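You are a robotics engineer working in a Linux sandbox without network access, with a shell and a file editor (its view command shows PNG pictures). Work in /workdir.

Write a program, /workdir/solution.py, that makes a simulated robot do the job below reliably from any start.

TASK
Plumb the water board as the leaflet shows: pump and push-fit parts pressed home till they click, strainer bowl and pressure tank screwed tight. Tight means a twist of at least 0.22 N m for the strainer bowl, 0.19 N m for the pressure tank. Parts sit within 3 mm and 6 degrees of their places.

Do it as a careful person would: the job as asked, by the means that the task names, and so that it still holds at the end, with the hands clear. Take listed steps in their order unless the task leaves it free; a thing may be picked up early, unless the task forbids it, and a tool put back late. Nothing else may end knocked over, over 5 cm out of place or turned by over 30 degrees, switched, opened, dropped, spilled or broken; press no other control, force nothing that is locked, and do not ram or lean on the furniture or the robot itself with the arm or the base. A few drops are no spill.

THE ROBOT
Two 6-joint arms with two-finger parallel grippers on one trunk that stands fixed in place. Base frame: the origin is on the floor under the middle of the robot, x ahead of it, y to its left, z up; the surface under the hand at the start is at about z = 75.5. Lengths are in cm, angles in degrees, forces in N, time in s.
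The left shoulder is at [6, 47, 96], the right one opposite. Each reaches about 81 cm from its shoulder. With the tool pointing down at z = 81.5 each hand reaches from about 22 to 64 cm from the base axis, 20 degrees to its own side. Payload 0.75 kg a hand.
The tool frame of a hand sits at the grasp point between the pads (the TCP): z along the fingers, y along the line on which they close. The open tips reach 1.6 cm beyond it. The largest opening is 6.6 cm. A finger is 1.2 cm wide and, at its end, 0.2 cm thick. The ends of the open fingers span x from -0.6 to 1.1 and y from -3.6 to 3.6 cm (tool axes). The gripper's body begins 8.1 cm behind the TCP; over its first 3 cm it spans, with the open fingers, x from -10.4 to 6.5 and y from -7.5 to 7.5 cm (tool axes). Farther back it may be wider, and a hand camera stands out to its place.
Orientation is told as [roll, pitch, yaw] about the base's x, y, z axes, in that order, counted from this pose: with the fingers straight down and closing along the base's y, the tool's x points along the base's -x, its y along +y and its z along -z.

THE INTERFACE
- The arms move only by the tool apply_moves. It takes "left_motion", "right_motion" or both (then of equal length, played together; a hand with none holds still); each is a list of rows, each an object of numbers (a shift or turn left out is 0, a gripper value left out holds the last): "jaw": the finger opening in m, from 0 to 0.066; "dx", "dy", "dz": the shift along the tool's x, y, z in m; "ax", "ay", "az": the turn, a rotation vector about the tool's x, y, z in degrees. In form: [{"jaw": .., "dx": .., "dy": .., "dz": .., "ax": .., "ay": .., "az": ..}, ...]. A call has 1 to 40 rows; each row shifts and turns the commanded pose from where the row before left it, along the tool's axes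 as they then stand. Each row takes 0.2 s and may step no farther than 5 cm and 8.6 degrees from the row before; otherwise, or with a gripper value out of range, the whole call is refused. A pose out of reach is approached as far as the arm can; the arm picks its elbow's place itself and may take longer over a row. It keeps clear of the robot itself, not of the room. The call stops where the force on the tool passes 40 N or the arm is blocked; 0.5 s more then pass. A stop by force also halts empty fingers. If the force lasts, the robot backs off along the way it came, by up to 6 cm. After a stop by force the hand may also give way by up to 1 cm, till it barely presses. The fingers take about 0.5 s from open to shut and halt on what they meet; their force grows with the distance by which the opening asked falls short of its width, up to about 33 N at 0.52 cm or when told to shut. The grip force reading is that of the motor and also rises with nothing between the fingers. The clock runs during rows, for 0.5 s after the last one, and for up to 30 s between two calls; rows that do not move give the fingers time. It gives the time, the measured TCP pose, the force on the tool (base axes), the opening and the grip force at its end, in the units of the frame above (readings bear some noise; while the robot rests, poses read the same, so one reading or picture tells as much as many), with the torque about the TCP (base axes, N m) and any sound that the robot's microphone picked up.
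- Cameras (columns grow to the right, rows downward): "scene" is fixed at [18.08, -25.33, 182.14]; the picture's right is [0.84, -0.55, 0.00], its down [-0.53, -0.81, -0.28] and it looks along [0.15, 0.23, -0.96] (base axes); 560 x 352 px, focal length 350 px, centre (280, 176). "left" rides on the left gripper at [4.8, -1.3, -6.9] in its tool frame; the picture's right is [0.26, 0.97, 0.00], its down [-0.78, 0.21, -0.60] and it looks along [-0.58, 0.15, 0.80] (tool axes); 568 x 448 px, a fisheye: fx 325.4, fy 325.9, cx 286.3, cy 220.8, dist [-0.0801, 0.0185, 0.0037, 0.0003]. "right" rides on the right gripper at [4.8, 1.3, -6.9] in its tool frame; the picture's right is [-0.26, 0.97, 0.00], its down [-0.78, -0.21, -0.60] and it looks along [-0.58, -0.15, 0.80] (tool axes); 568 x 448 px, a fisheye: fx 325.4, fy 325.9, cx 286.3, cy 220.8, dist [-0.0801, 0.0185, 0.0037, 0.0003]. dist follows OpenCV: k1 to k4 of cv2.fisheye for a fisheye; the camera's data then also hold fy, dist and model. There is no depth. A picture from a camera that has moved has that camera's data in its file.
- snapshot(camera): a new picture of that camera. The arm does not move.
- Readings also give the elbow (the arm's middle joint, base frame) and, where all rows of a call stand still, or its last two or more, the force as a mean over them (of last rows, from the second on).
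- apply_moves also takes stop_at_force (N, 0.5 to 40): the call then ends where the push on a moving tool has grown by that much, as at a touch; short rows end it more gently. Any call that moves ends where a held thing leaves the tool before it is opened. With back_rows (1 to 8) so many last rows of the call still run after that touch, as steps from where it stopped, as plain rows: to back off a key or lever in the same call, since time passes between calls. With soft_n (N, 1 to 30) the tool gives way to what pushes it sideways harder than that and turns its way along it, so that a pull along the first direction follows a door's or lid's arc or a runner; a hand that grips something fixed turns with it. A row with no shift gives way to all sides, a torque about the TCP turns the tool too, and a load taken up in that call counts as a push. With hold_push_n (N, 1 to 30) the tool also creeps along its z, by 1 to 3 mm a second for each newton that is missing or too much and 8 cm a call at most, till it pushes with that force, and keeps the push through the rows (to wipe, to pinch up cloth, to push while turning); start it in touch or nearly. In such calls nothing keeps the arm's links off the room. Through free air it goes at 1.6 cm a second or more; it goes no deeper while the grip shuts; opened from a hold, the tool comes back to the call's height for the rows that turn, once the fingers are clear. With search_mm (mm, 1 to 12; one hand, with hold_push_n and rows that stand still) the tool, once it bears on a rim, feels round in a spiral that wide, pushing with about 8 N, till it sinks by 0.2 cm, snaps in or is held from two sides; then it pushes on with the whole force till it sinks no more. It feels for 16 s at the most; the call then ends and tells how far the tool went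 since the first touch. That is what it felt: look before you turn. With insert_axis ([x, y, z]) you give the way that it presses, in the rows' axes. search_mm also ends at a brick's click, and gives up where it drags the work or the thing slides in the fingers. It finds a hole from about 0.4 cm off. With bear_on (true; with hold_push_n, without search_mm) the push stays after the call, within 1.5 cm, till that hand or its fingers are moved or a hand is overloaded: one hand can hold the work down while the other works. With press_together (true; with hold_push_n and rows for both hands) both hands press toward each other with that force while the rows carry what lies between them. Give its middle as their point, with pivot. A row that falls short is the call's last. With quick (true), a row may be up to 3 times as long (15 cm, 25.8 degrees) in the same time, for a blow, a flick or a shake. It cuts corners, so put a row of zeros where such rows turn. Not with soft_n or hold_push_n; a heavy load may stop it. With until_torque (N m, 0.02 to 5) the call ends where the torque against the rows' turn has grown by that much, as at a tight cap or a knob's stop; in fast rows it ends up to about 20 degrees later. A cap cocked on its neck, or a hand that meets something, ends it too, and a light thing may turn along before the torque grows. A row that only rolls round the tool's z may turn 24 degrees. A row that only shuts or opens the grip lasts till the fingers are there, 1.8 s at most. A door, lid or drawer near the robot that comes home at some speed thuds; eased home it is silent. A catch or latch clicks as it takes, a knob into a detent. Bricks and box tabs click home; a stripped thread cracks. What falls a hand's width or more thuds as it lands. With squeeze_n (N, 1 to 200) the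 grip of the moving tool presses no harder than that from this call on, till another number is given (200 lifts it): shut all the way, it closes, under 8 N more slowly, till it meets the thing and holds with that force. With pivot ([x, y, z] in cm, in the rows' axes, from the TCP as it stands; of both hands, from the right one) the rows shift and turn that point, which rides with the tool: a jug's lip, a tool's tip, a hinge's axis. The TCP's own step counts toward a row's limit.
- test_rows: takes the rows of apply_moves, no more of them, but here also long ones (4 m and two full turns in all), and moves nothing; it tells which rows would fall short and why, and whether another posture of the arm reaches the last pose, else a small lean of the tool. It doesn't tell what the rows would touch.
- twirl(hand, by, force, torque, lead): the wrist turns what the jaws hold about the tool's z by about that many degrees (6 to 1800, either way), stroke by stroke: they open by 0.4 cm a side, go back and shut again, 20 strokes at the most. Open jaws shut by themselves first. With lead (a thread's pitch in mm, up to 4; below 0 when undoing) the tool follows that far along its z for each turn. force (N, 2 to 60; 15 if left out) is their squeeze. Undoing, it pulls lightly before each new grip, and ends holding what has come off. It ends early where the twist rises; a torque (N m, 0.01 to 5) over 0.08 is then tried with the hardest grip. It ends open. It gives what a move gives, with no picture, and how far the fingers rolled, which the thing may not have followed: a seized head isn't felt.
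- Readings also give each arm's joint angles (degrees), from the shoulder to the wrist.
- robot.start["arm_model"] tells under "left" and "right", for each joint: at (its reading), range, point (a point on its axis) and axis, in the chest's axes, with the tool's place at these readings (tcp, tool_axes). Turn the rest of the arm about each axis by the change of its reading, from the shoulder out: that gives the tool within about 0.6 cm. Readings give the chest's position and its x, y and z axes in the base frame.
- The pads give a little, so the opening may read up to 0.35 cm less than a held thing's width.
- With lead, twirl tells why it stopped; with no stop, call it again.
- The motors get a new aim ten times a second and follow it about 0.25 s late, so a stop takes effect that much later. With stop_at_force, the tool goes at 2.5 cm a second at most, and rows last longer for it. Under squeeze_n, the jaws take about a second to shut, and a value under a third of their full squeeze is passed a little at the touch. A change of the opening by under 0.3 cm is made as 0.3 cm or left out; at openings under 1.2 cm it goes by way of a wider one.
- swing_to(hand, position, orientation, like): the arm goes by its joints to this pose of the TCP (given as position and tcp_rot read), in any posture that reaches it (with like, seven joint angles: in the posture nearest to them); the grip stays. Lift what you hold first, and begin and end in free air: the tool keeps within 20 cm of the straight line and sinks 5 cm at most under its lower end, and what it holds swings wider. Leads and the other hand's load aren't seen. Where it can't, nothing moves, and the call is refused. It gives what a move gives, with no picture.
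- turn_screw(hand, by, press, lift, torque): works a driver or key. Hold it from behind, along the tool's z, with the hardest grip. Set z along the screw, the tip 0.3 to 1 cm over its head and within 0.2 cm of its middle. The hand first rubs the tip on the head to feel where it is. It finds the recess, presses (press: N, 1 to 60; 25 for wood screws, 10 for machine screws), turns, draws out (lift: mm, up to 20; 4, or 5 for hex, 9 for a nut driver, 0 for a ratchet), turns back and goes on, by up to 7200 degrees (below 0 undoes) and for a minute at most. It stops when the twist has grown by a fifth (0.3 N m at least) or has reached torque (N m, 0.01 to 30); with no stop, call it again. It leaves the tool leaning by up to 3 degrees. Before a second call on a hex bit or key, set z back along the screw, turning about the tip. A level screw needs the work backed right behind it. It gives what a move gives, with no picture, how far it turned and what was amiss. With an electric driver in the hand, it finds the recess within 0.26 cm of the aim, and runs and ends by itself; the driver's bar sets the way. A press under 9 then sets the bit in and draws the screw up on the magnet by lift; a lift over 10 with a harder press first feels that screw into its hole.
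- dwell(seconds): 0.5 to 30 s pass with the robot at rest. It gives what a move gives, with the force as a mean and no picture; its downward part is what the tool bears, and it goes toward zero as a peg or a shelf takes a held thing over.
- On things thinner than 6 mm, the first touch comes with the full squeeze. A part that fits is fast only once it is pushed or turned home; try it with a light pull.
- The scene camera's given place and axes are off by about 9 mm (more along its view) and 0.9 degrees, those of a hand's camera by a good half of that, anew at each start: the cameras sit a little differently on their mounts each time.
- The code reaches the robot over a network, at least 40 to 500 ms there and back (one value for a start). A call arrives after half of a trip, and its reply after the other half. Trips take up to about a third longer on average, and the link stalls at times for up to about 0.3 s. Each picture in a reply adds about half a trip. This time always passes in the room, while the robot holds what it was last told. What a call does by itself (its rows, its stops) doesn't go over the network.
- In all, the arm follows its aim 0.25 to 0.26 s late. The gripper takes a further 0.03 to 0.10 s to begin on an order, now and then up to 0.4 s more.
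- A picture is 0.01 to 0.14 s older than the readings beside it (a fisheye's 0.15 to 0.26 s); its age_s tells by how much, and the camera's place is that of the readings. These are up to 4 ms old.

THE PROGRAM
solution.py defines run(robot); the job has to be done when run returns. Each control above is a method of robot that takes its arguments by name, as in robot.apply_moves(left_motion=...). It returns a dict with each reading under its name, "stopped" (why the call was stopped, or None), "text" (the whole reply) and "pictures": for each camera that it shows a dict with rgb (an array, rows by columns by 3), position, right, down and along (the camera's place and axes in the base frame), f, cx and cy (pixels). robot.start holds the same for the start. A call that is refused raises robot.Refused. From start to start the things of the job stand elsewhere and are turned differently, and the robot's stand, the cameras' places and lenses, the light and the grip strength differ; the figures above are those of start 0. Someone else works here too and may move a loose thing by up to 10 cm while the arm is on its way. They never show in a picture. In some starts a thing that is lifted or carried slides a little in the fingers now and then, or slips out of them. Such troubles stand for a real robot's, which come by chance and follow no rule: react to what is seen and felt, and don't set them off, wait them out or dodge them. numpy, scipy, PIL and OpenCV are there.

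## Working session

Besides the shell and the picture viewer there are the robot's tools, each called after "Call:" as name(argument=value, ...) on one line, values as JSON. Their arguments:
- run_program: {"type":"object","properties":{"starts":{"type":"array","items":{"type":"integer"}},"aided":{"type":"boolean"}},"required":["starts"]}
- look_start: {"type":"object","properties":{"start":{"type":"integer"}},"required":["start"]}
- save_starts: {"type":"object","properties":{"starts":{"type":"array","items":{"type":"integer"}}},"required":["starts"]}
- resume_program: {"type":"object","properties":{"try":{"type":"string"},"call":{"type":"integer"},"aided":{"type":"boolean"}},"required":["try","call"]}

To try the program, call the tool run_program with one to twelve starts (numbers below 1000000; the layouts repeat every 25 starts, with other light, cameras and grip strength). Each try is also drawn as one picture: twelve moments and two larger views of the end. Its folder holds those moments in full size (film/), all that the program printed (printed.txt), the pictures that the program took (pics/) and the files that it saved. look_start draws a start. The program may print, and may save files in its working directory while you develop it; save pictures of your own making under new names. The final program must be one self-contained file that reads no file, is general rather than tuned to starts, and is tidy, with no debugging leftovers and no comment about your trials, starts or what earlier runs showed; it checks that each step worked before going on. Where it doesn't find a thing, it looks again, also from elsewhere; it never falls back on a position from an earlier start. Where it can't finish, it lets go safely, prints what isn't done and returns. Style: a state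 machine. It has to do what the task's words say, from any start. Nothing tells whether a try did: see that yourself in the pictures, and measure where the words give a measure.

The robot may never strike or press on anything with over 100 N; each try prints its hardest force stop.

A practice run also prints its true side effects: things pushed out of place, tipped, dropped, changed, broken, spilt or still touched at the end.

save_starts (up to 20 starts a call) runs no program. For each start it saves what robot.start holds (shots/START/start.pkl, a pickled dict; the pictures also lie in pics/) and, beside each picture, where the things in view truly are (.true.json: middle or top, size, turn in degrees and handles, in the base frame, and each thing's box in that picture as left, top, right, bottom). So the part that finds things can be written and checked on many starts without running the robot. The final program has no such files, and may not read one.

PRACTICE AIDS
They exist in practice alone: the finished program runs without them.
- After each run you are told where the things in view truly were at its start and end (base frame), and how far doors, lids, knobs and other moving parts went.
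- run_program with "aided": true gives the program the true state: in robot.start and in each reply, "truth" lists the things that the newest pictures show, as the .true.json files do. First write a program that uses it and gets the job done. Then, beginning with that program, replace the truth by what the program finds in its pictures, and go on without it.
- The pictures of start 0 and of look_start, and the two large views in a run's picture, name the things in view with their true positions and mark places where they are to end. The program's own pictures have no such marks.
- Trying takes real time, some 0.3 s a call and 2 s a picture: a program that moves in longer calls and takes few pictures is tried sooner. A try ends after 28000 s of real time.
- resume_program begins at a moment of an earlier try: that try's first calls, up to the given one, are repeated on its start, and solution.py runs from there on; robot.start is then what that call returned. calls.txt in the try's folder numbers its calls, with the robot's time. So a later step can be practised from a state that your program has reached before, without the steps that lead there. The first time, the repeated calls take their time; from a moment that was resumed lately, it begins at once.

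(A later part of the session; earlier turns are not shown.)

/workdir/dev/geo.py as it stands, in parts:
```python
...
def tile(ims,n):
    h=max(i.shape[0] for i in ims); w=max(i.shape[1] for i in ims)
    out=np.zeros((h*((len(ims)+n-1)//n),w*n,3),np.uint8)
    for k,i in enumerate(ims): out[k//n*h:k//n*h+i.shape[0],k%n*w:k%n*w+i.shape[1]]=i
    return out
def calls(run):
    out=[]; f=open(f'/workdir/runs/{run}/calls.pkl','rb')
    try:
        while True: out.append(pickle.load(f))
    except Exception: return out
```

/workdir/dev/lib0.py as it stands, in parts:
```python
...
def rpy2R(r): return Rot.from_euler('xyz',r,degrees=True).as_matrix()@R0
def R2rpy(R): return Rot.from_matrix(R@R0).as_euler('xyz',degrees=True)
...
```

View /workdir/tmp/m.png

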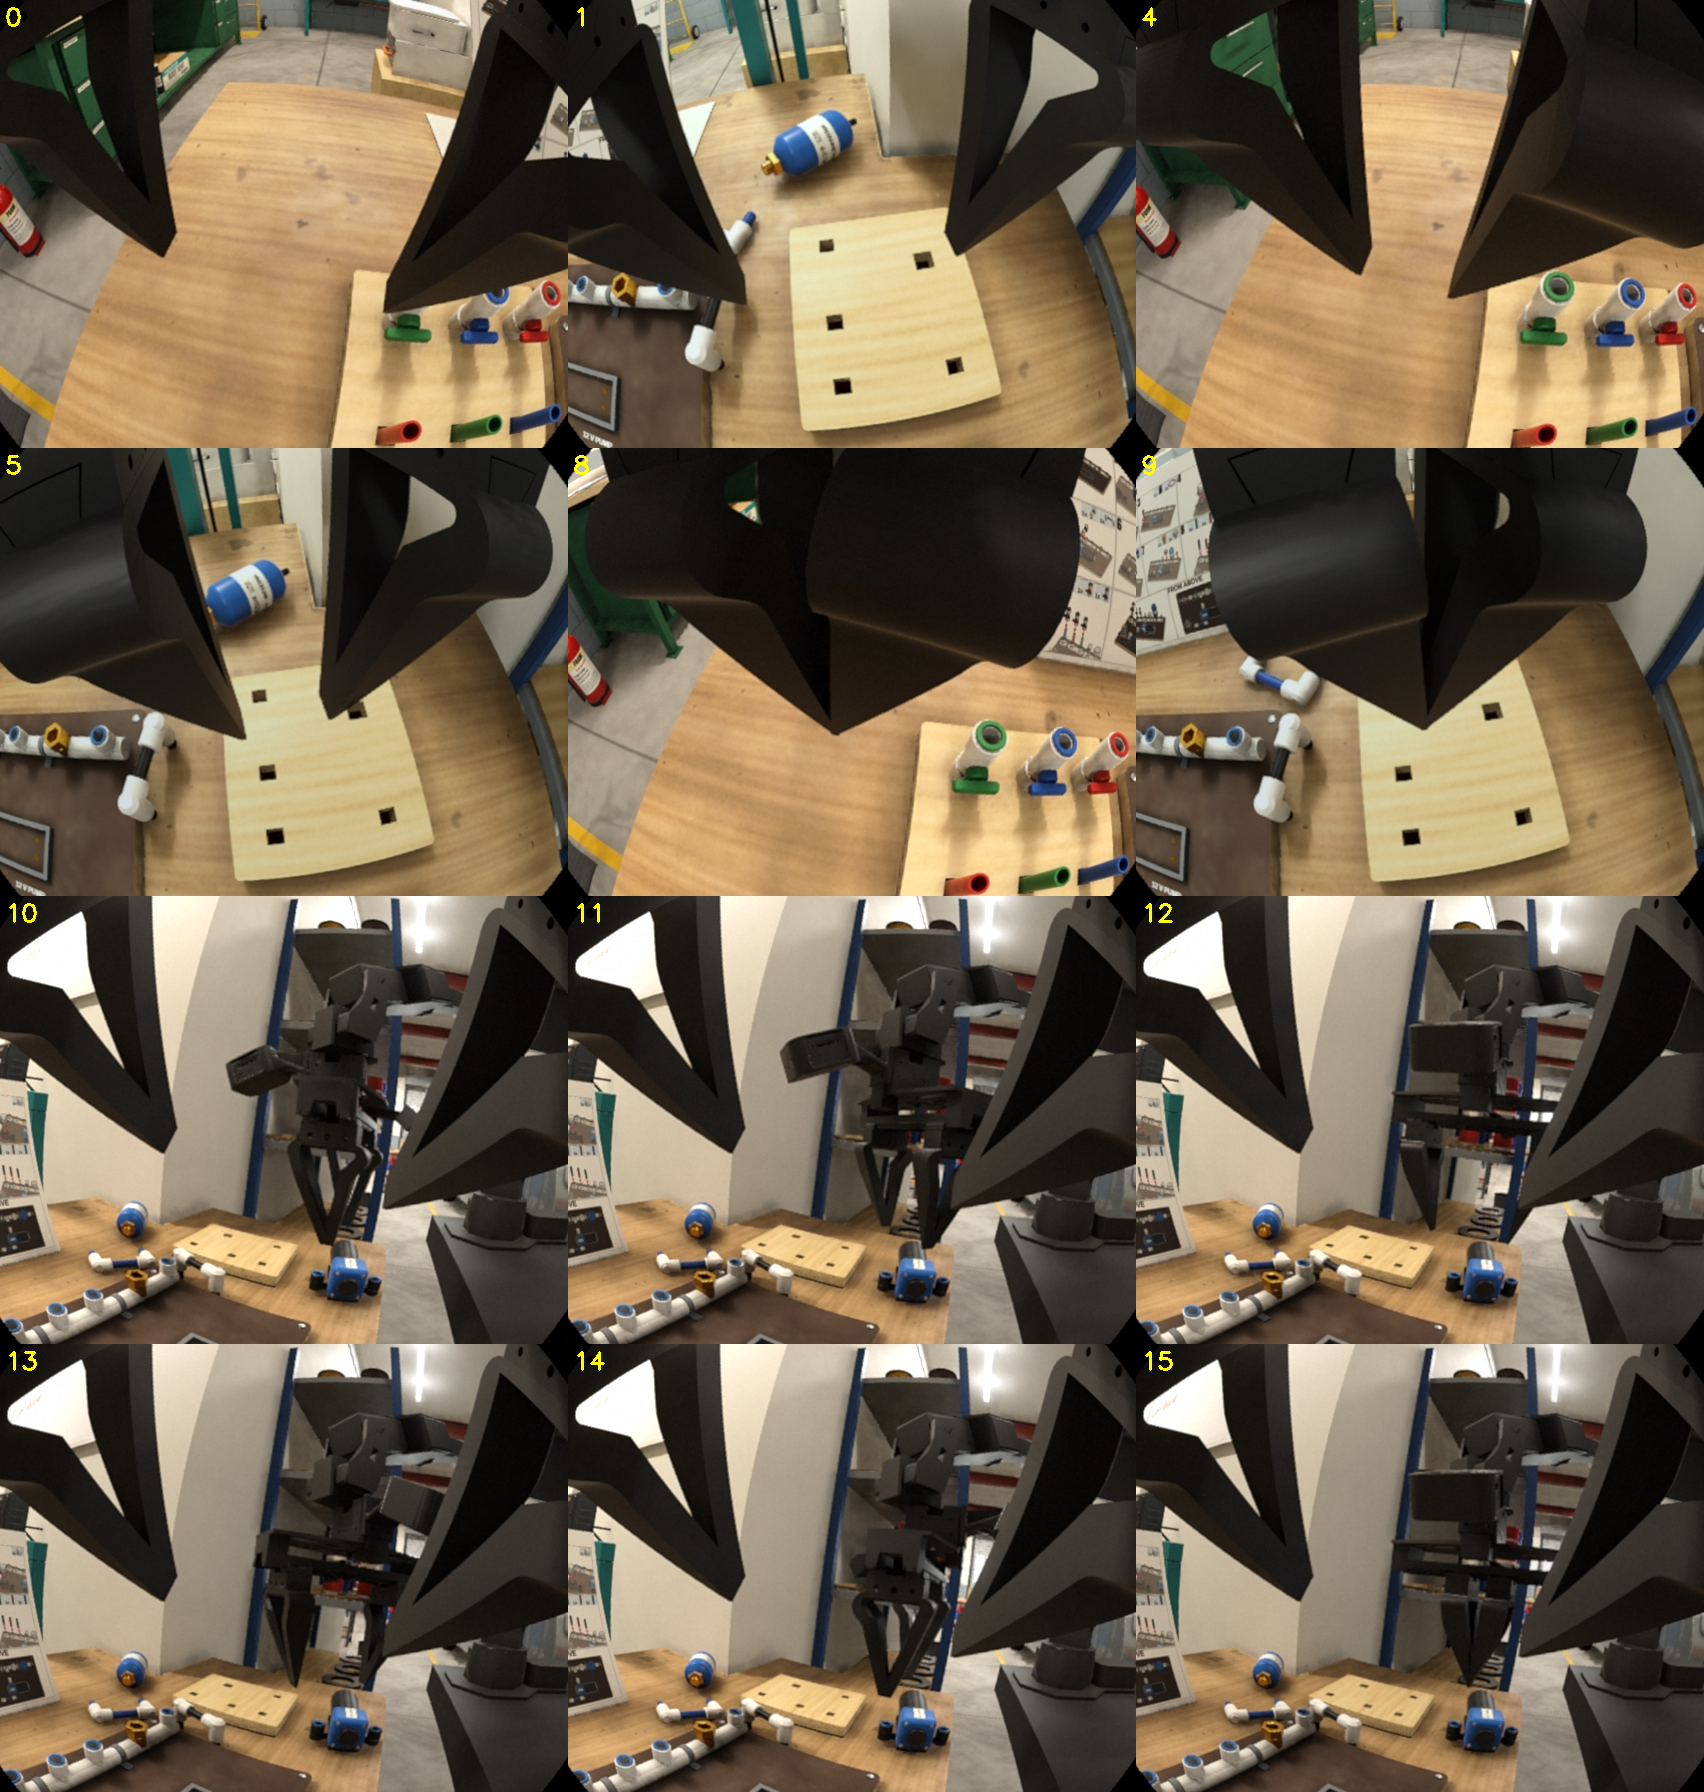

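```bash
cd /workdir; cat > tmp/fr.py <<'E'
import sys; sys.path.insert(0,'dev')
from geo import *; from lib0 import *
from scipy.optimize import least_squares
np.set_printoptions(precision=2,suppress=True,linewidth=200)
def jac(h,q):
    J=np.zeros((6,6));p,R=fk(h,q)
    for i in range(6):
        d=np.array(q,float);d[i]+=.01;p2,R2=fk(h,d);J[:3,i]=(p2-p)/100/np.radians(.01);J[3:,i]=Rot.from_matrix(R2@R.T).as_rotvec()/np.radians(.01)
    return J
for run in sys.argv[1:]:
  C_=calls(run)
  for h in ['right','left']:
    s=C_[0][2]; p,R=np.zeros(3),np.eye(3); P=[];Q=[];W=[]
    for k,(n,kw,r) in enumerate(C_[1:]):
        if n=='snapshot': continue
        for row in kw.get(h+'_motion',[]):
            p=p+R@[row.get(a,0)*100 for a in('dx','dy','dz')]; R=R@Rot.from_rotvec([row.get(a,0) for a in('ax','ay','az')],degrees=True).as_matrix()
        P.append((p,R)); Q.append(ik(h,np.array(r[h+'_position']),rpy2R(r[h+'_tcp_rot']))); W.append(np.r_[r[h+'_contact_force'],r[h+'_ft_torque']])
    Q=np.array(Q);W=np.array(W); Js=[np.linalg.inv(jac(h,q)).T for q in Q]
    p0,R0_=np.array(s[h+'_position']),rpy2R(s[h+'_tcp_rot'])
    def lag(x):
        Ra=Rot.from_rotvec(x[3:6],degrees=True).as_matrix()@R0_
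        return np.array([ik(h,p0+x[:3]+Ra@p,Ra@R) for p,R in P])-Q
    def res(x):
        l=lag(x); return np.array([(J@(x[6:12]*a))[:3]+w[:3] for J,a,w in zip(Js,l,W)]).ravel()
    o=least_squares(lambda x:np.r_[res(x),lag(x).ravel()*.5],np.r_[np.zeros(6),2,4,6,.5,1,.3])
    print(run,h,o.x,'rms',res(o.x).std(),'cmd0',p0+o.x[:3],R2rpy(Rot.from_rotvec(o.x[3:6],degrees=True).as_matrix()@R0_))
    l=lag(o.x); print(l.min(0),l.max(0))
    if h=='right' and run==sys.argv[1]:
        for k in range(22,len(l)): print(k,'dq',(Q+l)[k]-(Q+l)[k-1],'lag',l[k],'T',W[k,3:],-(Js[k]@(o.x[6:]*l[k]))[3:], res(o.x).reshape(-1,3)[k],Q[k,1:3].round(0))
E
python3 tmp/fr.py 007_start9 007_start0
```

```text
007_start9 right [ 0.05  0.08  0.84  1.27 -0.7   0.15  1.03  2.13  2.38  0.07  0.31 -0.06] rms 2.7277290943486516 cmd0 [35.4  -1.29 97.87] [ 0.47 -0.31  0.25]
[-0.44 -2.01 -1.04 -0.56 -1.57 -1.58] [0.64 0.65 0.53 1.42 0.14 0.42]
22 dq [-0.27  0.76 -1.36 -0.34  1.    0.63] lag [-0.16  0.65 -0.99  0.4  -0.29 -0.4 ] T [ 0.08 -0.35  0.01] [ 0.68 -2.07 -0.09] [ 1.74  0.92 -1.02] [ -3. 118.]
23 dq [-0.11  0.02  1.58  1.06 -2.54 -1.09] lag [-0.    0.47  0.45  0.08 -1.57 -0.14] T [-0.16  0.32  0.03] [-0.46  1.24  0.05] [-0.69  1.94  0.43] [ -3. 118.]
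24 dq [-0.31  0.66  1.15  3.55 -0.02 -5.18] lag [-0.23  0.52  0.53  1.11 -1.21 -1.4 ] T [-0.04 -0.01  0.  ] [-0.59  1.12  0.04] [-0.39  0.78 -0.16] [ -2. 119.]
25 dq [0. 0. 0. 0. 0. 0.] lag [-0.26  0.48  0.51  1.21 -1.25 -1.49] T [-0.02 -0.02 -0.02] [-0.61  1.12  0.03] [-0.38  0.76 -0.51] [ -2. 119.]
26 dq [ 0.01  0.94 -0.25 -0.79 -1.27  0.88] lag [-0.14  0.62  0.    0.7  -0.78 -0.89] T [-0.06  0.35  0.01] [-0.09 -0.01 -0.01] [5.94 1.08 2.25] [ -1. 119.]
27 dq [11.14 -2.61 -5.47 -5.14 25.64 36.81] lag [-0.03 -1.03 -0.61  0.5  -0.66  0.01] T [ 0.05 -0.28  0.03] [-0.13  0.1  -0.02] [-1.83 -1.08 -2.72] [ -2. 114.]
28 dq [-0.25  0.61 -0.39  0.29  0.07 -0.32] lag [-0.36 -0.33 -0.78  0.6  -0.57 -0.61] T [ 0.06 -0.24  0.02] [ 0.3  -0.93 -0.06] [ 0.24 -0.7  -2.16] [ -2. 114.]
29 dq [-0.63  0.52  0.26  0.79 -0.3  -1.43] lag [-0.31  0.17 -0.36  0.35 -0.83 -0.81] T [-0.22  0.24  0.02] [ 0.15 -0.56 -0.03] [1.58 0.6  1.82] [ -2. 114.]
30 dq [0. 0. 0. 0. 0. 0.] lag [-0.33  0.17 -0.33  0.41 -0.85 -0.95] T [-0.19  0.26  0.01] [ 0.11 -0.5  -0.02] [1.13 0.74 1.18] [ -2. 114.]
31 dq [-0.75 -1.7   3.25  3.48 -2.56 -2.02] lag [-0.37 -1.04  0.24  0.67 -1.02 -0.75] T [-0.22  0.25  0.05] [-1.15  1.58  0.1 ] [2.43 2.28 1.28] [ -3. 117.]
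32 dq [ 4.42 -0.71 -0.51 -7.05  2.92  7.74] lag [ 0.37 -1.13 -0.24 -0.56 -0.27  0.28] T [ 0.2  -0.23  0.01] [-0.26  0.85  0.06] [ 1.17  1.25 -0.01] [ -4. 117.]
33 dq [ 1.06 -0.44  0.37 -1.39 -0.71  1.89] lag [ 0.2  -1.29  0.18 -0.15 -1.24  0.15] T [-0.08  0.17 -0.01] [-1.18  1.88 -0.05] [-3.17 -2.58 -0.9 ] [ -4. 117.]
34 dq [  1.8   -1.16   0.61   3.78  -2.49 -50.12] lag [ 0.2  -1.1   0.15 -0.11 -0.89 -0.04] T [-0.25  0.26  0.01] [-0.95  1.52  0.09] [1.05 1.73 2.56] [ -5. 117.]
35 dq [0. 0. 0. 0. 0. 0.] lag [ 0.19 -1.09  0.14 -0.11 -0.88 -0.05] T [-0.26  0.2   0.02] [-0.92  1.48  0.09] [1.46 1.84 1.61] [ -5. 117.]
36 dq [ 0.58  0.16 -0.12 -1.2   0.35  1.21] lag [ 0.2  -0.92 -0.02 -0.18 -0.66 -0.  ] T [ 0.22 -0.25  0.  ] [-0.6   1.02  0.06] [-0.56 -2.45 -2.18] [ -5. 117.]
37 dq [ 1.05 -0.18 -0.19 -0.8   0.75  0.97] lag [ 0.14 -0.9  -0.22  0.01 -0.54 -0.09] T [ 0.25 -0.2   0.01] [-0.38  0.61  0.03] [ 2.99  1.05 -0.51] [ -5. 117.]
38 dq [ 0.81  1.38 -2.97 -1.32  2.11 -0.17] lag [ 0.1   0.48 -0.8  -0.07 -0.48 -0.25] T [ 0.28 -0.17 -0.03] [ 1.25 -1.43  0.1 ] [ 0.77 -1.03 -1.77] [ -5. 115.]
39 dq [ 2.32 -4.32  1.62 -2.38  5.98  0.6 ] lag [ 0.3  -1.23  0.5  -0.28 -0.33  0.22] T [ 0.25 -0.17  0.  ] [-1.49  2.01 -0.1 ] [-0.7  -1.52 -0.24] [ -8. 115.]
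40 dq [0. 0. 0. 0. 0. 0.] lag [ 0.07 -0.95  0.23 -0.03 -0.49 -0.02] T [ 0.29 -0.18  0.01] [-1.12  1.32 -0.11] [3.65 0.84 0.65] [ -8. 116.]
41 dq [ 0.27  0.73 -0.69 -0.1   0.34  0.2 ] lag [ 0.06 -0.18 -0.5   0.09 -0.57 -0.22] T [ 0.26 -0.21  0.06] [ 0.34 -0.4   0.05] [-1.74 -3.01 -3.69] [ -8. 116.]
42 dq [-27.93  35.37 -46.19   5.96  13.82   9.12] lag [-0.03  0.31 -1.04  0.07 -0.18  0.42] T [-0.01 -0.26  0.  ] [ 0.88 -3.57 -0.1 ] [0.82 0.75 1.7 ] [27. 70.]
43 dq [ 0.13 -0.22  0.27 -0.36 -0.25  0.36] lag [ 0.15 -0.28 -0.13 -0.16 -0.78  0.4 ] T [ 0.09 -0.14  0.03] [-0.04  0.41  0.  ] [-12.59  -3.06  -4.07] [27. 69.]
44 dq [-0.16 -0.86  1.2   1.17 -0.33  0.25] lag [-0.01 -1.06  0.2   0.38 -0.78  0.04] T [-0.19  0.3   0.06] [-0.66  2.53  0.06] [0.1  0.87 3.26] [27. 70.]
45 dq [0. 0. 0. 0. 0. 0.] lag [-0.01 -1.02  0.08  0.38 -0.7   0.05] T [-0.19  0.29  0.04] [-0.54  2.05  0.05] [1.23 0.91 3.77] [27. 70.]
46 dq [-0.44 -0.45  3.64  1.58 -3.34 -0.8 ] lag [-0.11 -1.51  0.18  0.49 -0.85 -0.65] T [-0.13  0.3  -0.02] [-0.77  2.99  0.18] [1.24 1.2  3.11] [27. 74.]
47 dq [-0.33  1.19 -0.84  0.22  0.89 -3.18] lag [-0.11 -0.29 -0.65  0.45 -0.44 -0.6 ] T [ 0.01 -0.35 -0.05] [ 0.29 -1.31 -0.04] [-6.53 -1.61  0.36] [27. 74.]
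48 dq [-0.06 -0.01 -0.05 -0.33  0.46 -0.34] lag [ 0.06 -0.32 -0.51  0.02 -0.5  -0.2 ] T [ 0.1  -0.31 -0.04] [ 0.25 -0.79 -0.02] [-6.38 -1.45 -0.42] [27. 74.]
49 dq [ 9.79 -2.37 -0.36 -2.43 -0.14 34.36] lag [ 0.28 -1.91 -0.54  0.02 -0.56  0.06] T [ 0.15 -0.23  0.  ] [-0.41  1.32  0.06] [-6.89 -3.18 -1.4 ] [26. 73.]
50 dq [0. 0. 0. 0. 0. 0.] lag [ 0.25 -1.87 -0.53  0.06 -0.52  0.03] T [ 0.12 -0.27  0.03] [-0.4   1.25  0.05] [-6.   -3.14 -1.17] [26. 73.]
51 dq [-0.35 -0.07 -0.08  0.74  0.19 -0.42] lag [-0.01 -2.01 -0.42  0.14 -0.46 -0.24] T [ 0.07 -0.29 -0.02] [-0.68  1.7   0.07] [-5.79 -0.93 -0.71] [26. 73.]
52 dq [ 0.19 -0.27  0.43 -0.33  0.96  0.17] lag [ 0.14 -1.85 -0.3  -0.03  0.14 -0.2 ] T [ 0.14 -0.3   0.  ] [-0.57  1.59  0.08] [7.83 2.53 5.12] [26. 73.]
53 dq [ 1.32 -0.74  1.86 -0.6  -1.22  2.38] lag [ 0.27 -2.    0.08 -0.1  -0.68  0.19] T [-0.08  0.29  0.02] [-1.25  3.14  0.08] [2.15 1.25 3.22] [25. 75.]
54 dq [-2.12  2.89 -3.05  1.64  0.85 -3.63] lag [-0.1   0.36 -0.96  0.44 -0.3  -0.55] T [ 0.06 -0.34 -0.01] [ 1.22 -3.08 -0.09] [-0.54 -0.15  0.71] [26. 73.]
55 dq [0. 0. 0. 0. 0. 0.] lag [-0.12  0.13 -0.69  0.45 -0.35 -0.57] T [ 0.07 -0.31 -0.02] [ 0.76 -1.98 -0.05] [-5.84 -1.72 -1.01] [26. 73.]
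56 dq [-0.45 -0.07  0.12  0.41 -0.06 -0.68] lag [-0.09  0.   -0.47  0.32 -0.53 -0.11] T [ 0.06 -0.39 -0.03] [ 0.4  -1.12 -0.06] [-9.2  -2.33 -2.39] [26. 72.]
57 dq [  8.3  -38.43  47.64  -2.13   4.37  22.33] lag [ 0.34 -0.88  0.25 -0.06 -0.16  0.05] T [ 0.15 -0.31  0.  ] [-0.59  1.56  0.03] [2.31 1.65 0.13] [-12. 119.]
58 dq [ 0.43  0.34 -0.44 -0.02  0.02  0.68] lag [ 0.27 -0.57 -0.12 -0.07 -0.81  0.41] T [ 0.16 -0.31  0.07] [-0.26  0.82 -0.01] [-3.18 -2.51 -4.7 ] [-12. 119.]
59 dq [-0.06 -0.54  0.21 -0.92  0.45  0.02] lag [ 0.11 -0.72 -0.02 -0.12 -0.27  0.07] T [ 0.22 -0.22  0.01] [-0.45  0.96 -0.  ] [3.93 2.68 0.29] [-12. 119.]
60 dq [0. 0. 0. 0. 0. 0.] lag [ 0.11 -0.69 -0.07 -0.12 -0.25  0.06] T [ 0.21 -0.24 -0.01] [-0.38  0.83 -0.  ] [4.82 1.42 0.46] [-12. 119.]
61 dq [-0.33  1.28 -0.56 -1.43 -0.66 -1.71] lag [-0.16  0.58 -0.55 -0.11 -0.93 -0.45] T [-0.08  0.37 -0.06] [ 0.61 -1.25  0.05] [-0.92 -0.3  -1.52] [-12. 119.]
62 dq [ 6.66 -0.12  0.61 -4.3   1.45  8.86] lag [ 0.64  0.36  0.13 -0.5  -0.55  0.35] T [ 0.26 -0.23  0.02] [0.48 0.19 0.  ] [ 0.93  1.97 -1.76] [-12. 119.]
63 dq [-0.84 -0.72  0.38 -0.38 -0.07 -0.98] lag [-0.07 -0.33  0.36 -0.37 -0.63  0.02] T [ 0.23 -0.17  0.  ] [-0.7   0.98 -0.12] [ 1.89  2.41 -0.25] [-12. 119.]
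007_start9 left [ 0.18 -0.06  0.17 -0.4  -1.01 -0.01  0.85  2.47  2.46 -0.05  1.16  0.24] rms 2.167490206083069 cmd0 [ 33.81  32.77 107.85] [-0.1  -0.51 -0.11]
[-0.37 -1.61 -1.31 -0.67 -1.37 -1.18] [ 0.36  0.68  0.34  1.05 -0.05  0.79]
007_start0 right [ 0.38  0.42  1.28  2.11 -0.71 -0.43  0.42  1.94  1.51  0.2   0.33 -0.03] rms 3.0472710766858673 cmd0 [35.64 -2.21 98.35] [ 1.31 -0.21 -0.32]
[-0.52 -2.04 -1.88  0.07 -2.07 -0.49] [0.31 0.98 0.9  1.3  0.33 1.28]
007_start0 left [-0.26  0.22 -0.48  2.52  3.72  0.6   0.12  1.87 -0.28 -0.03 -0.15  0.02] rms 3.2815270918051325 cmd0 [ 32.14  35.47 108.75] [2.75 4.11 0.7 ]
[-0.71 -2.07 -1.15 -7.09 -0.37 -9.63] [ 0.71  2.2   3.75 10.14  5.18  7.14]
```

```bash
cd /workdir; cat > tmp/fr2.py <<'E'
import sys; sys.path.insert(0,'dev')
from geo import *; from lib0 import *
from scipy.optimize import least_squares
np.set_printoptions(precision=2,suppress=True,linewidth=200)
def grav(h,q):
    s=SG[h]; A=rz(s*q[0]); e=SH[h]+A@ry(q[1]-E0)@[L1,0,0]; B=A@ry(q[1]+q[2]-90)
    w=e+B@[L2,0,0]; R=B@rx(s*q[3])@ry(q[4])@rx(s*q[5])@C
    pts=[(SH[h]+e)/2+(e-SH[h])*.18,e+(w-e)*.45,w+R[:,2]*7-R[:,0]*1.]; m=[.8,.75,.85]
    ax=[np.array([0,0,1.]),A[:,1],A[:,1],s*B[:,0],(B@rx(s*q[3]))[:,1],s*R[:,2]]; o=[SH[h],SH[h],e,e,w,w]; first=[0,0,1,2,2,2]
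    return np.array([sum(a@np.cross(pts[k]-p,[0,0,-.0981*m[k]]) for k in range(f,3)) for a,p,f in zip(ax,o,first)])
D=[]
for run in sys.argv[1:]:
  C_=calls(run)
  for h in ['right','left']:
    s=C_[0][2]; p,R=np.zeros(3),R0.copy(); P=[];Q=[];N=[]
    for k,(n,kw,r) in enumerate(C_[1:]):
        if n=='snapshot': continue
        for row in kw.get(h+'_motion',[]):
            p=p+R@[row.get(a,0)*100 for a in('dx','dy','dz')]; R=R@Rot.from_rotvec([row.get(a,0) for a in('ax','ay','az')],degrees=True).as_matrix()
        P.append((p,R)); Q.append(ik(h,np.array(r[h+'_position']),rpy2R(r[h+'_tcp_rot']))); N.append(n)
    Q=np.array(Q); G=np.array([grav(h,q) for q in Q]); p0=np.array(s[h+'_position'])
    Qc=np.array([ik(h,p0+p,R) for p,R in P]); J=np.array([[ (ik(h,p0+p+.01*e,R)-ik(h,p0+p,R))/.01 for e in np.eye(3)] for p,R in P])
    D.append((Q,G,Qc,J,N,p0))
def model(x,d,i):
    Q,G,Qc,J,N,p0=d; qc=Qc+np.einsum('k,nkj->nj',x[18+3*i:21+3*i],J)
    b=x[:6]*G; f=x[6:12]+x[12:18]*abs(G)
    pred=np.clip(Q[:-1],(qc+b-f)[1:],(qc+b+f)[1:])
    return (pred-Q[1:])[abs(Q[1:,4])>15],qc
x0=np.r_[np.zeros(6),.2,.5,.4,.3,.3,.3,np.zeros(6),np.tile([0,0,.6],len(D))]
o=least_squares(lambda x:np.r_[np.concatenate([model(x,d,i)[0].ravel() for i,d in enumerate(D)]),x[:6]*.01,x[12:18]*.01],x0,loss='soft_l1',f_scale=.1)
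print(o.x[:18].reshape(3,6)); 
for i,d in enumerate(D): print(d[5]+o.x[18+3*i:21+3*i],np.median(abs(model(o.x,d,i)[0]),0),model(o.x,d,i)[0].std(0))
d=D[1]; r,qc=model(o.x,d,1)
for k in range(36,len(qc)): print(d[4][k][:3],'dq',qc[k]-qc[k-1],'lag',qc[k]-d[0][k],'dm',d[0][k]-d[0][k-1],'G',d[1][k,1:5])
E
python3 tmp/fr2.py 007_start9 007_start0
```

```text
[[  0.     0.14   0.05   0.57   0.84 -30.67]
 [  0.37   0.34   2.73   0.39   0.42   0.25]
 [ -0.     0.12  -0.61  -0.69  -0.37  46.99]]
[35.37 -1.55 97.68] [0.07 0.05 0.08 0.1  0.08 0.14] [0.14 0.11 0.21 0.29 0.17 0.35]
[ 33.65  32.79 107.93] [0.08 0.06 0.13 0.1  0.13 0.12] [0.13 0.11 0.18 0.2  0.2  0.37]
[35.37 -2.86 97.69] [0.04 0.04 0.1  0.11 0.1  0.16] [0.17 0.12 0.26 0.26 0.22 0.48]
[ 32.51  34.61 109.6 ] [0.61 0.27 0.32 1.86 0.2  0.77] [0.32 0.42 0.46 1.34 0.29 1.1 ]
app dq [-0.2  -0.62  0.98  0.24 -0.57 -0.24] lag [-0.18 -0.6   0.26  0.19 -0.34  0.04] dm [-0.13  0.03  0.06  0.11 -0.29 -0.08] G [5.67 3.49 0.05 0.14]
app dq [-0.27 -0.37  0.44  0.29  0.09 -0.35] lag [-0.15 -1.    0.45 -0.04 -0.39  0.05] dm [-0.3   0.02  0.26  0.52  0.13 -0.36] G [5.66 3.48 0.04 0.14]
app dq [-0.04  2.54 -4.74  0.53  3.35  0.72] lag [ 0.01  0.15 -0.86 -0.04  0.23  0.47] dm [-0.2   1.39 -3.43  0.54  2.73  0.3 ] G [5.83 3.51 0.04 0.13]
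app dq [ 0.52  3.17 -0.6   0.73 -1.4   0.73] lag [ 0.18  0.36 -1.    0.15  0.    0.52] dm [ 0.34  2.95 -0.46  0.54 -1.17  0.69] G [6.08 3.45 0.04 0.11]
dwe dq [0. 0. 0. 0. 0. 0.] lag [ 0.18  0.12 -0.79  0.09 -0.05  0.53] dm [ 0.01  0.24 -0.21  0.07  0.05 -0.01] G [6.11 3.45 0.03 0.11]
app dq [-0.4  -0.74  1.57  0.33 -1.08 -1.13] lag [-0.2  -0.61  0.61  0.25 -0.64 -0.1 ] dm [-0.03 -0.    0.17  0.16 -0.5  -0.51] G [6.11 3.45 0.03 0.12]
app dq [  0.18  16.53 -28.17  -2.13   7.29 -14.58] lag [-0.02 -0.24 -0.47 -0.04 -0.13  0.04] dm [  0.01  16.16 -27.09  -1.84   6.79 -14.71] G [7.83 3.64 0.03 0.17]
app dq [ 0.03  0.3  -0.61 -0.15  0.39  0.21] lag [-0.   -0.15 -0.54 -0.2  -0.07  0.34] dm [ 0.01  0.21 -0.53  0.02  0.33 -0.09] G [7.85 3.64 0.03 0.17]
app dq [ 0.07 -0.29  0.38 -0.09 -0.37 -0.01] lag [ 0.05 -0.47 -0.11 -0.06 -0.45  0.25] dm [ 0.02  0.03 -0.05 -0.23  0.01  0.08] G [7.85 3.64 0.03 0.17]
dwe dq [0. 0. 0. 0. 0. 0.] lag [ 0.04 -0.5  -0.06 -0.05 -0.47  0.24] dm [ 0.01  0.03 -0.05 -0.    0.02  0.01] G [7.85 3.64 0.03 0.17]
app dq [ 0.12 -0.7   1.26  0.17 -1.17  0.65] lag [ 0.07 -1.11  0.68  0.15 -0.64  0.33] dm [ 0.09 -0.09  0.52 -0.03 -1.01  0.56] G [7.85 3.65 0.04 0.18]
app dq [-1.1  -0.16 -0.94  0.63  3.22  2.06] lag [-0.23 -1.33 -0.22  0.32  0.08  0.36] dm [-0.8   0.05 -0.03  0.46  2.49  2.03] G [7.82 3.62 0.03 0.15]
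app dq [ 0.36  0.56 -0.73  0.05  0.18 -0.02] lag [ 0.09 -0.84 -0.62  0.23 -0.12  0.02] dm [ 0.04  0.08 -0.33  0.14  0.39  0.32] G [7.83 3.62 0.03 0.15]
app dq [  0.75 -23.66  37.71  -0.65 -28.22 -65.16] lag [-0.   -1.8   0.23 -0.14 -0.26  0.27] dm [  0.84 -22.7   36.86  -0.27 -28.07 -65.41] G [ 5.55  3.54 -0.05  0.27]
dwe dq [0. 0. 0. 0. 0. 0.] lag [ 0.03 -1.61  0.   -0.24 -0.15  0.34] dm [-0.03 -0.18  0.22  0.1  -0.12 -0.07] G [ 5.53  3.54 -0.05  0.27]
app dq [-0.13 -0.06  0.35 -0.44 -0.62  0.02] lag [-0.05 -1.61  0.23 -0.35 -0.52  0.49] dm [-0.05 -0.06  0.13 -0.33 -0.24 -0.13] G [ 5.52  3.54 -0.05  0.27]
app dq [-0.43 -0.23  0.95 -0.41 -1.22 -0.29] lag [-0.02 -1.62  0.09 -0.35 -0.16  0.58] dm [-0.45 -0.23  1.09 -0.41 -1.58 -0.37] G [ 5.49  3.53 -0.05  0.28]
app dq [ 0.62 -0.85  2.05  0.17 -2.2  -0.09] lag [ 0.32 -1.65  0.15 -0.26 -0.41  0.6 ] dm [ 0.27 -0.82  1.99  0.09 -1.95 -0.11] G [ 5.38  3.51 -0.05  0.29]
app dq [ 1.99  1.5   2.91 -2.51 -6.36  6.84] lag [ 0.29 -0.01  0.18 -0.43 -0.53  0.89] dm [ 2.02 -0.14  2.88 -2.34 -6.25  6.54] G [ 5.33  3.48 -0.03  0.32]
dwe dq [0. 0. 0. 0. 0. 0.] lag [ 0.12 -0.07 -0.01 -0.38 -0.22  0.67] dm [ 0.16  0.06  0.18 -0.05 -0.31  0.22] G [ 5.33  3.47 -0.03  0.32]
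app dq [ 1.27  0.57 -1.08 -0.84  1.03  1.22] lag [ 0.18  0.31 -0.95  0.02  0.18  0.41] dm [ 1.22  0.2  -0.14 -1.24  0.63  1.48] G [ 5.35  3.47 -0.02  0.32]
app dq [ -5.3    4.72 -13.17   4.05  14.72  39.05] lag [-0.08  0.18 -1.05 -0.17  0.38  0.51] dm [ -5.04   4.85 -13.07   4.24  14.51  38.95] G [6.   3.61 0.01 0.27]
app dq [ 0.22  0.45 -0.75 -0.07  0.36  0.12] lag [ 0.2   0.12 -0.79 -0.31 -0.05  0.42] dm [-0.05  0.51 -1.01  0.07  0.79  0.21] G [6.06 3.61 0.01 0.27]
app dq [-0.11  0.12 -0.15  0.74  0.47 -0.7 ] lag [ 0.03  0.14 -0.74 -0.18  0.26  0.3 ] dm [ 0.06  0.1  -0.2   0.61  0.15 -0.58] G [6.07 3.61 0.   0.27]
dwe dq [0. 0. 0. 0. 0. 0.] lag [ 0.04  0.11 -0.68 -0.11  0.11  0.36] dm [-0.01  0.02 -0.06 -0.06  0.15 -0.06] G [6.07 3.61 0.   0.27]
app dq [ 0.15  0.06  0.52 -0.79  0.47  0.9 ] lag [ 0.11  0.05 -0.08  0.03  0.15  0.32] dm [ 0.09  0.13 -0.08 -0.94  0.44  0.93] G [6.08 3.61 0.01 0.26]
app dq [ 1.    2.42  0.94 -2.56 -2.77  2.98] lag [ 0.19  0.22  0.18 -0.12 -0.37  0.37] dm [ 0.92  2.25  0.68 -2.4  -2.25  2.94] G [6.25 3.54 0.03 0.26]
app dq [ 0.65 -0.46  0.12 -0.25  1.35  0.87] lag [ 0.33 -0.28  0.04 -0.3   0.05  0.87] dm [ 0.51  0.04  0.26 -0.07  0.93  0.37] G [6.24 3.53 0.03 0.25]
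```

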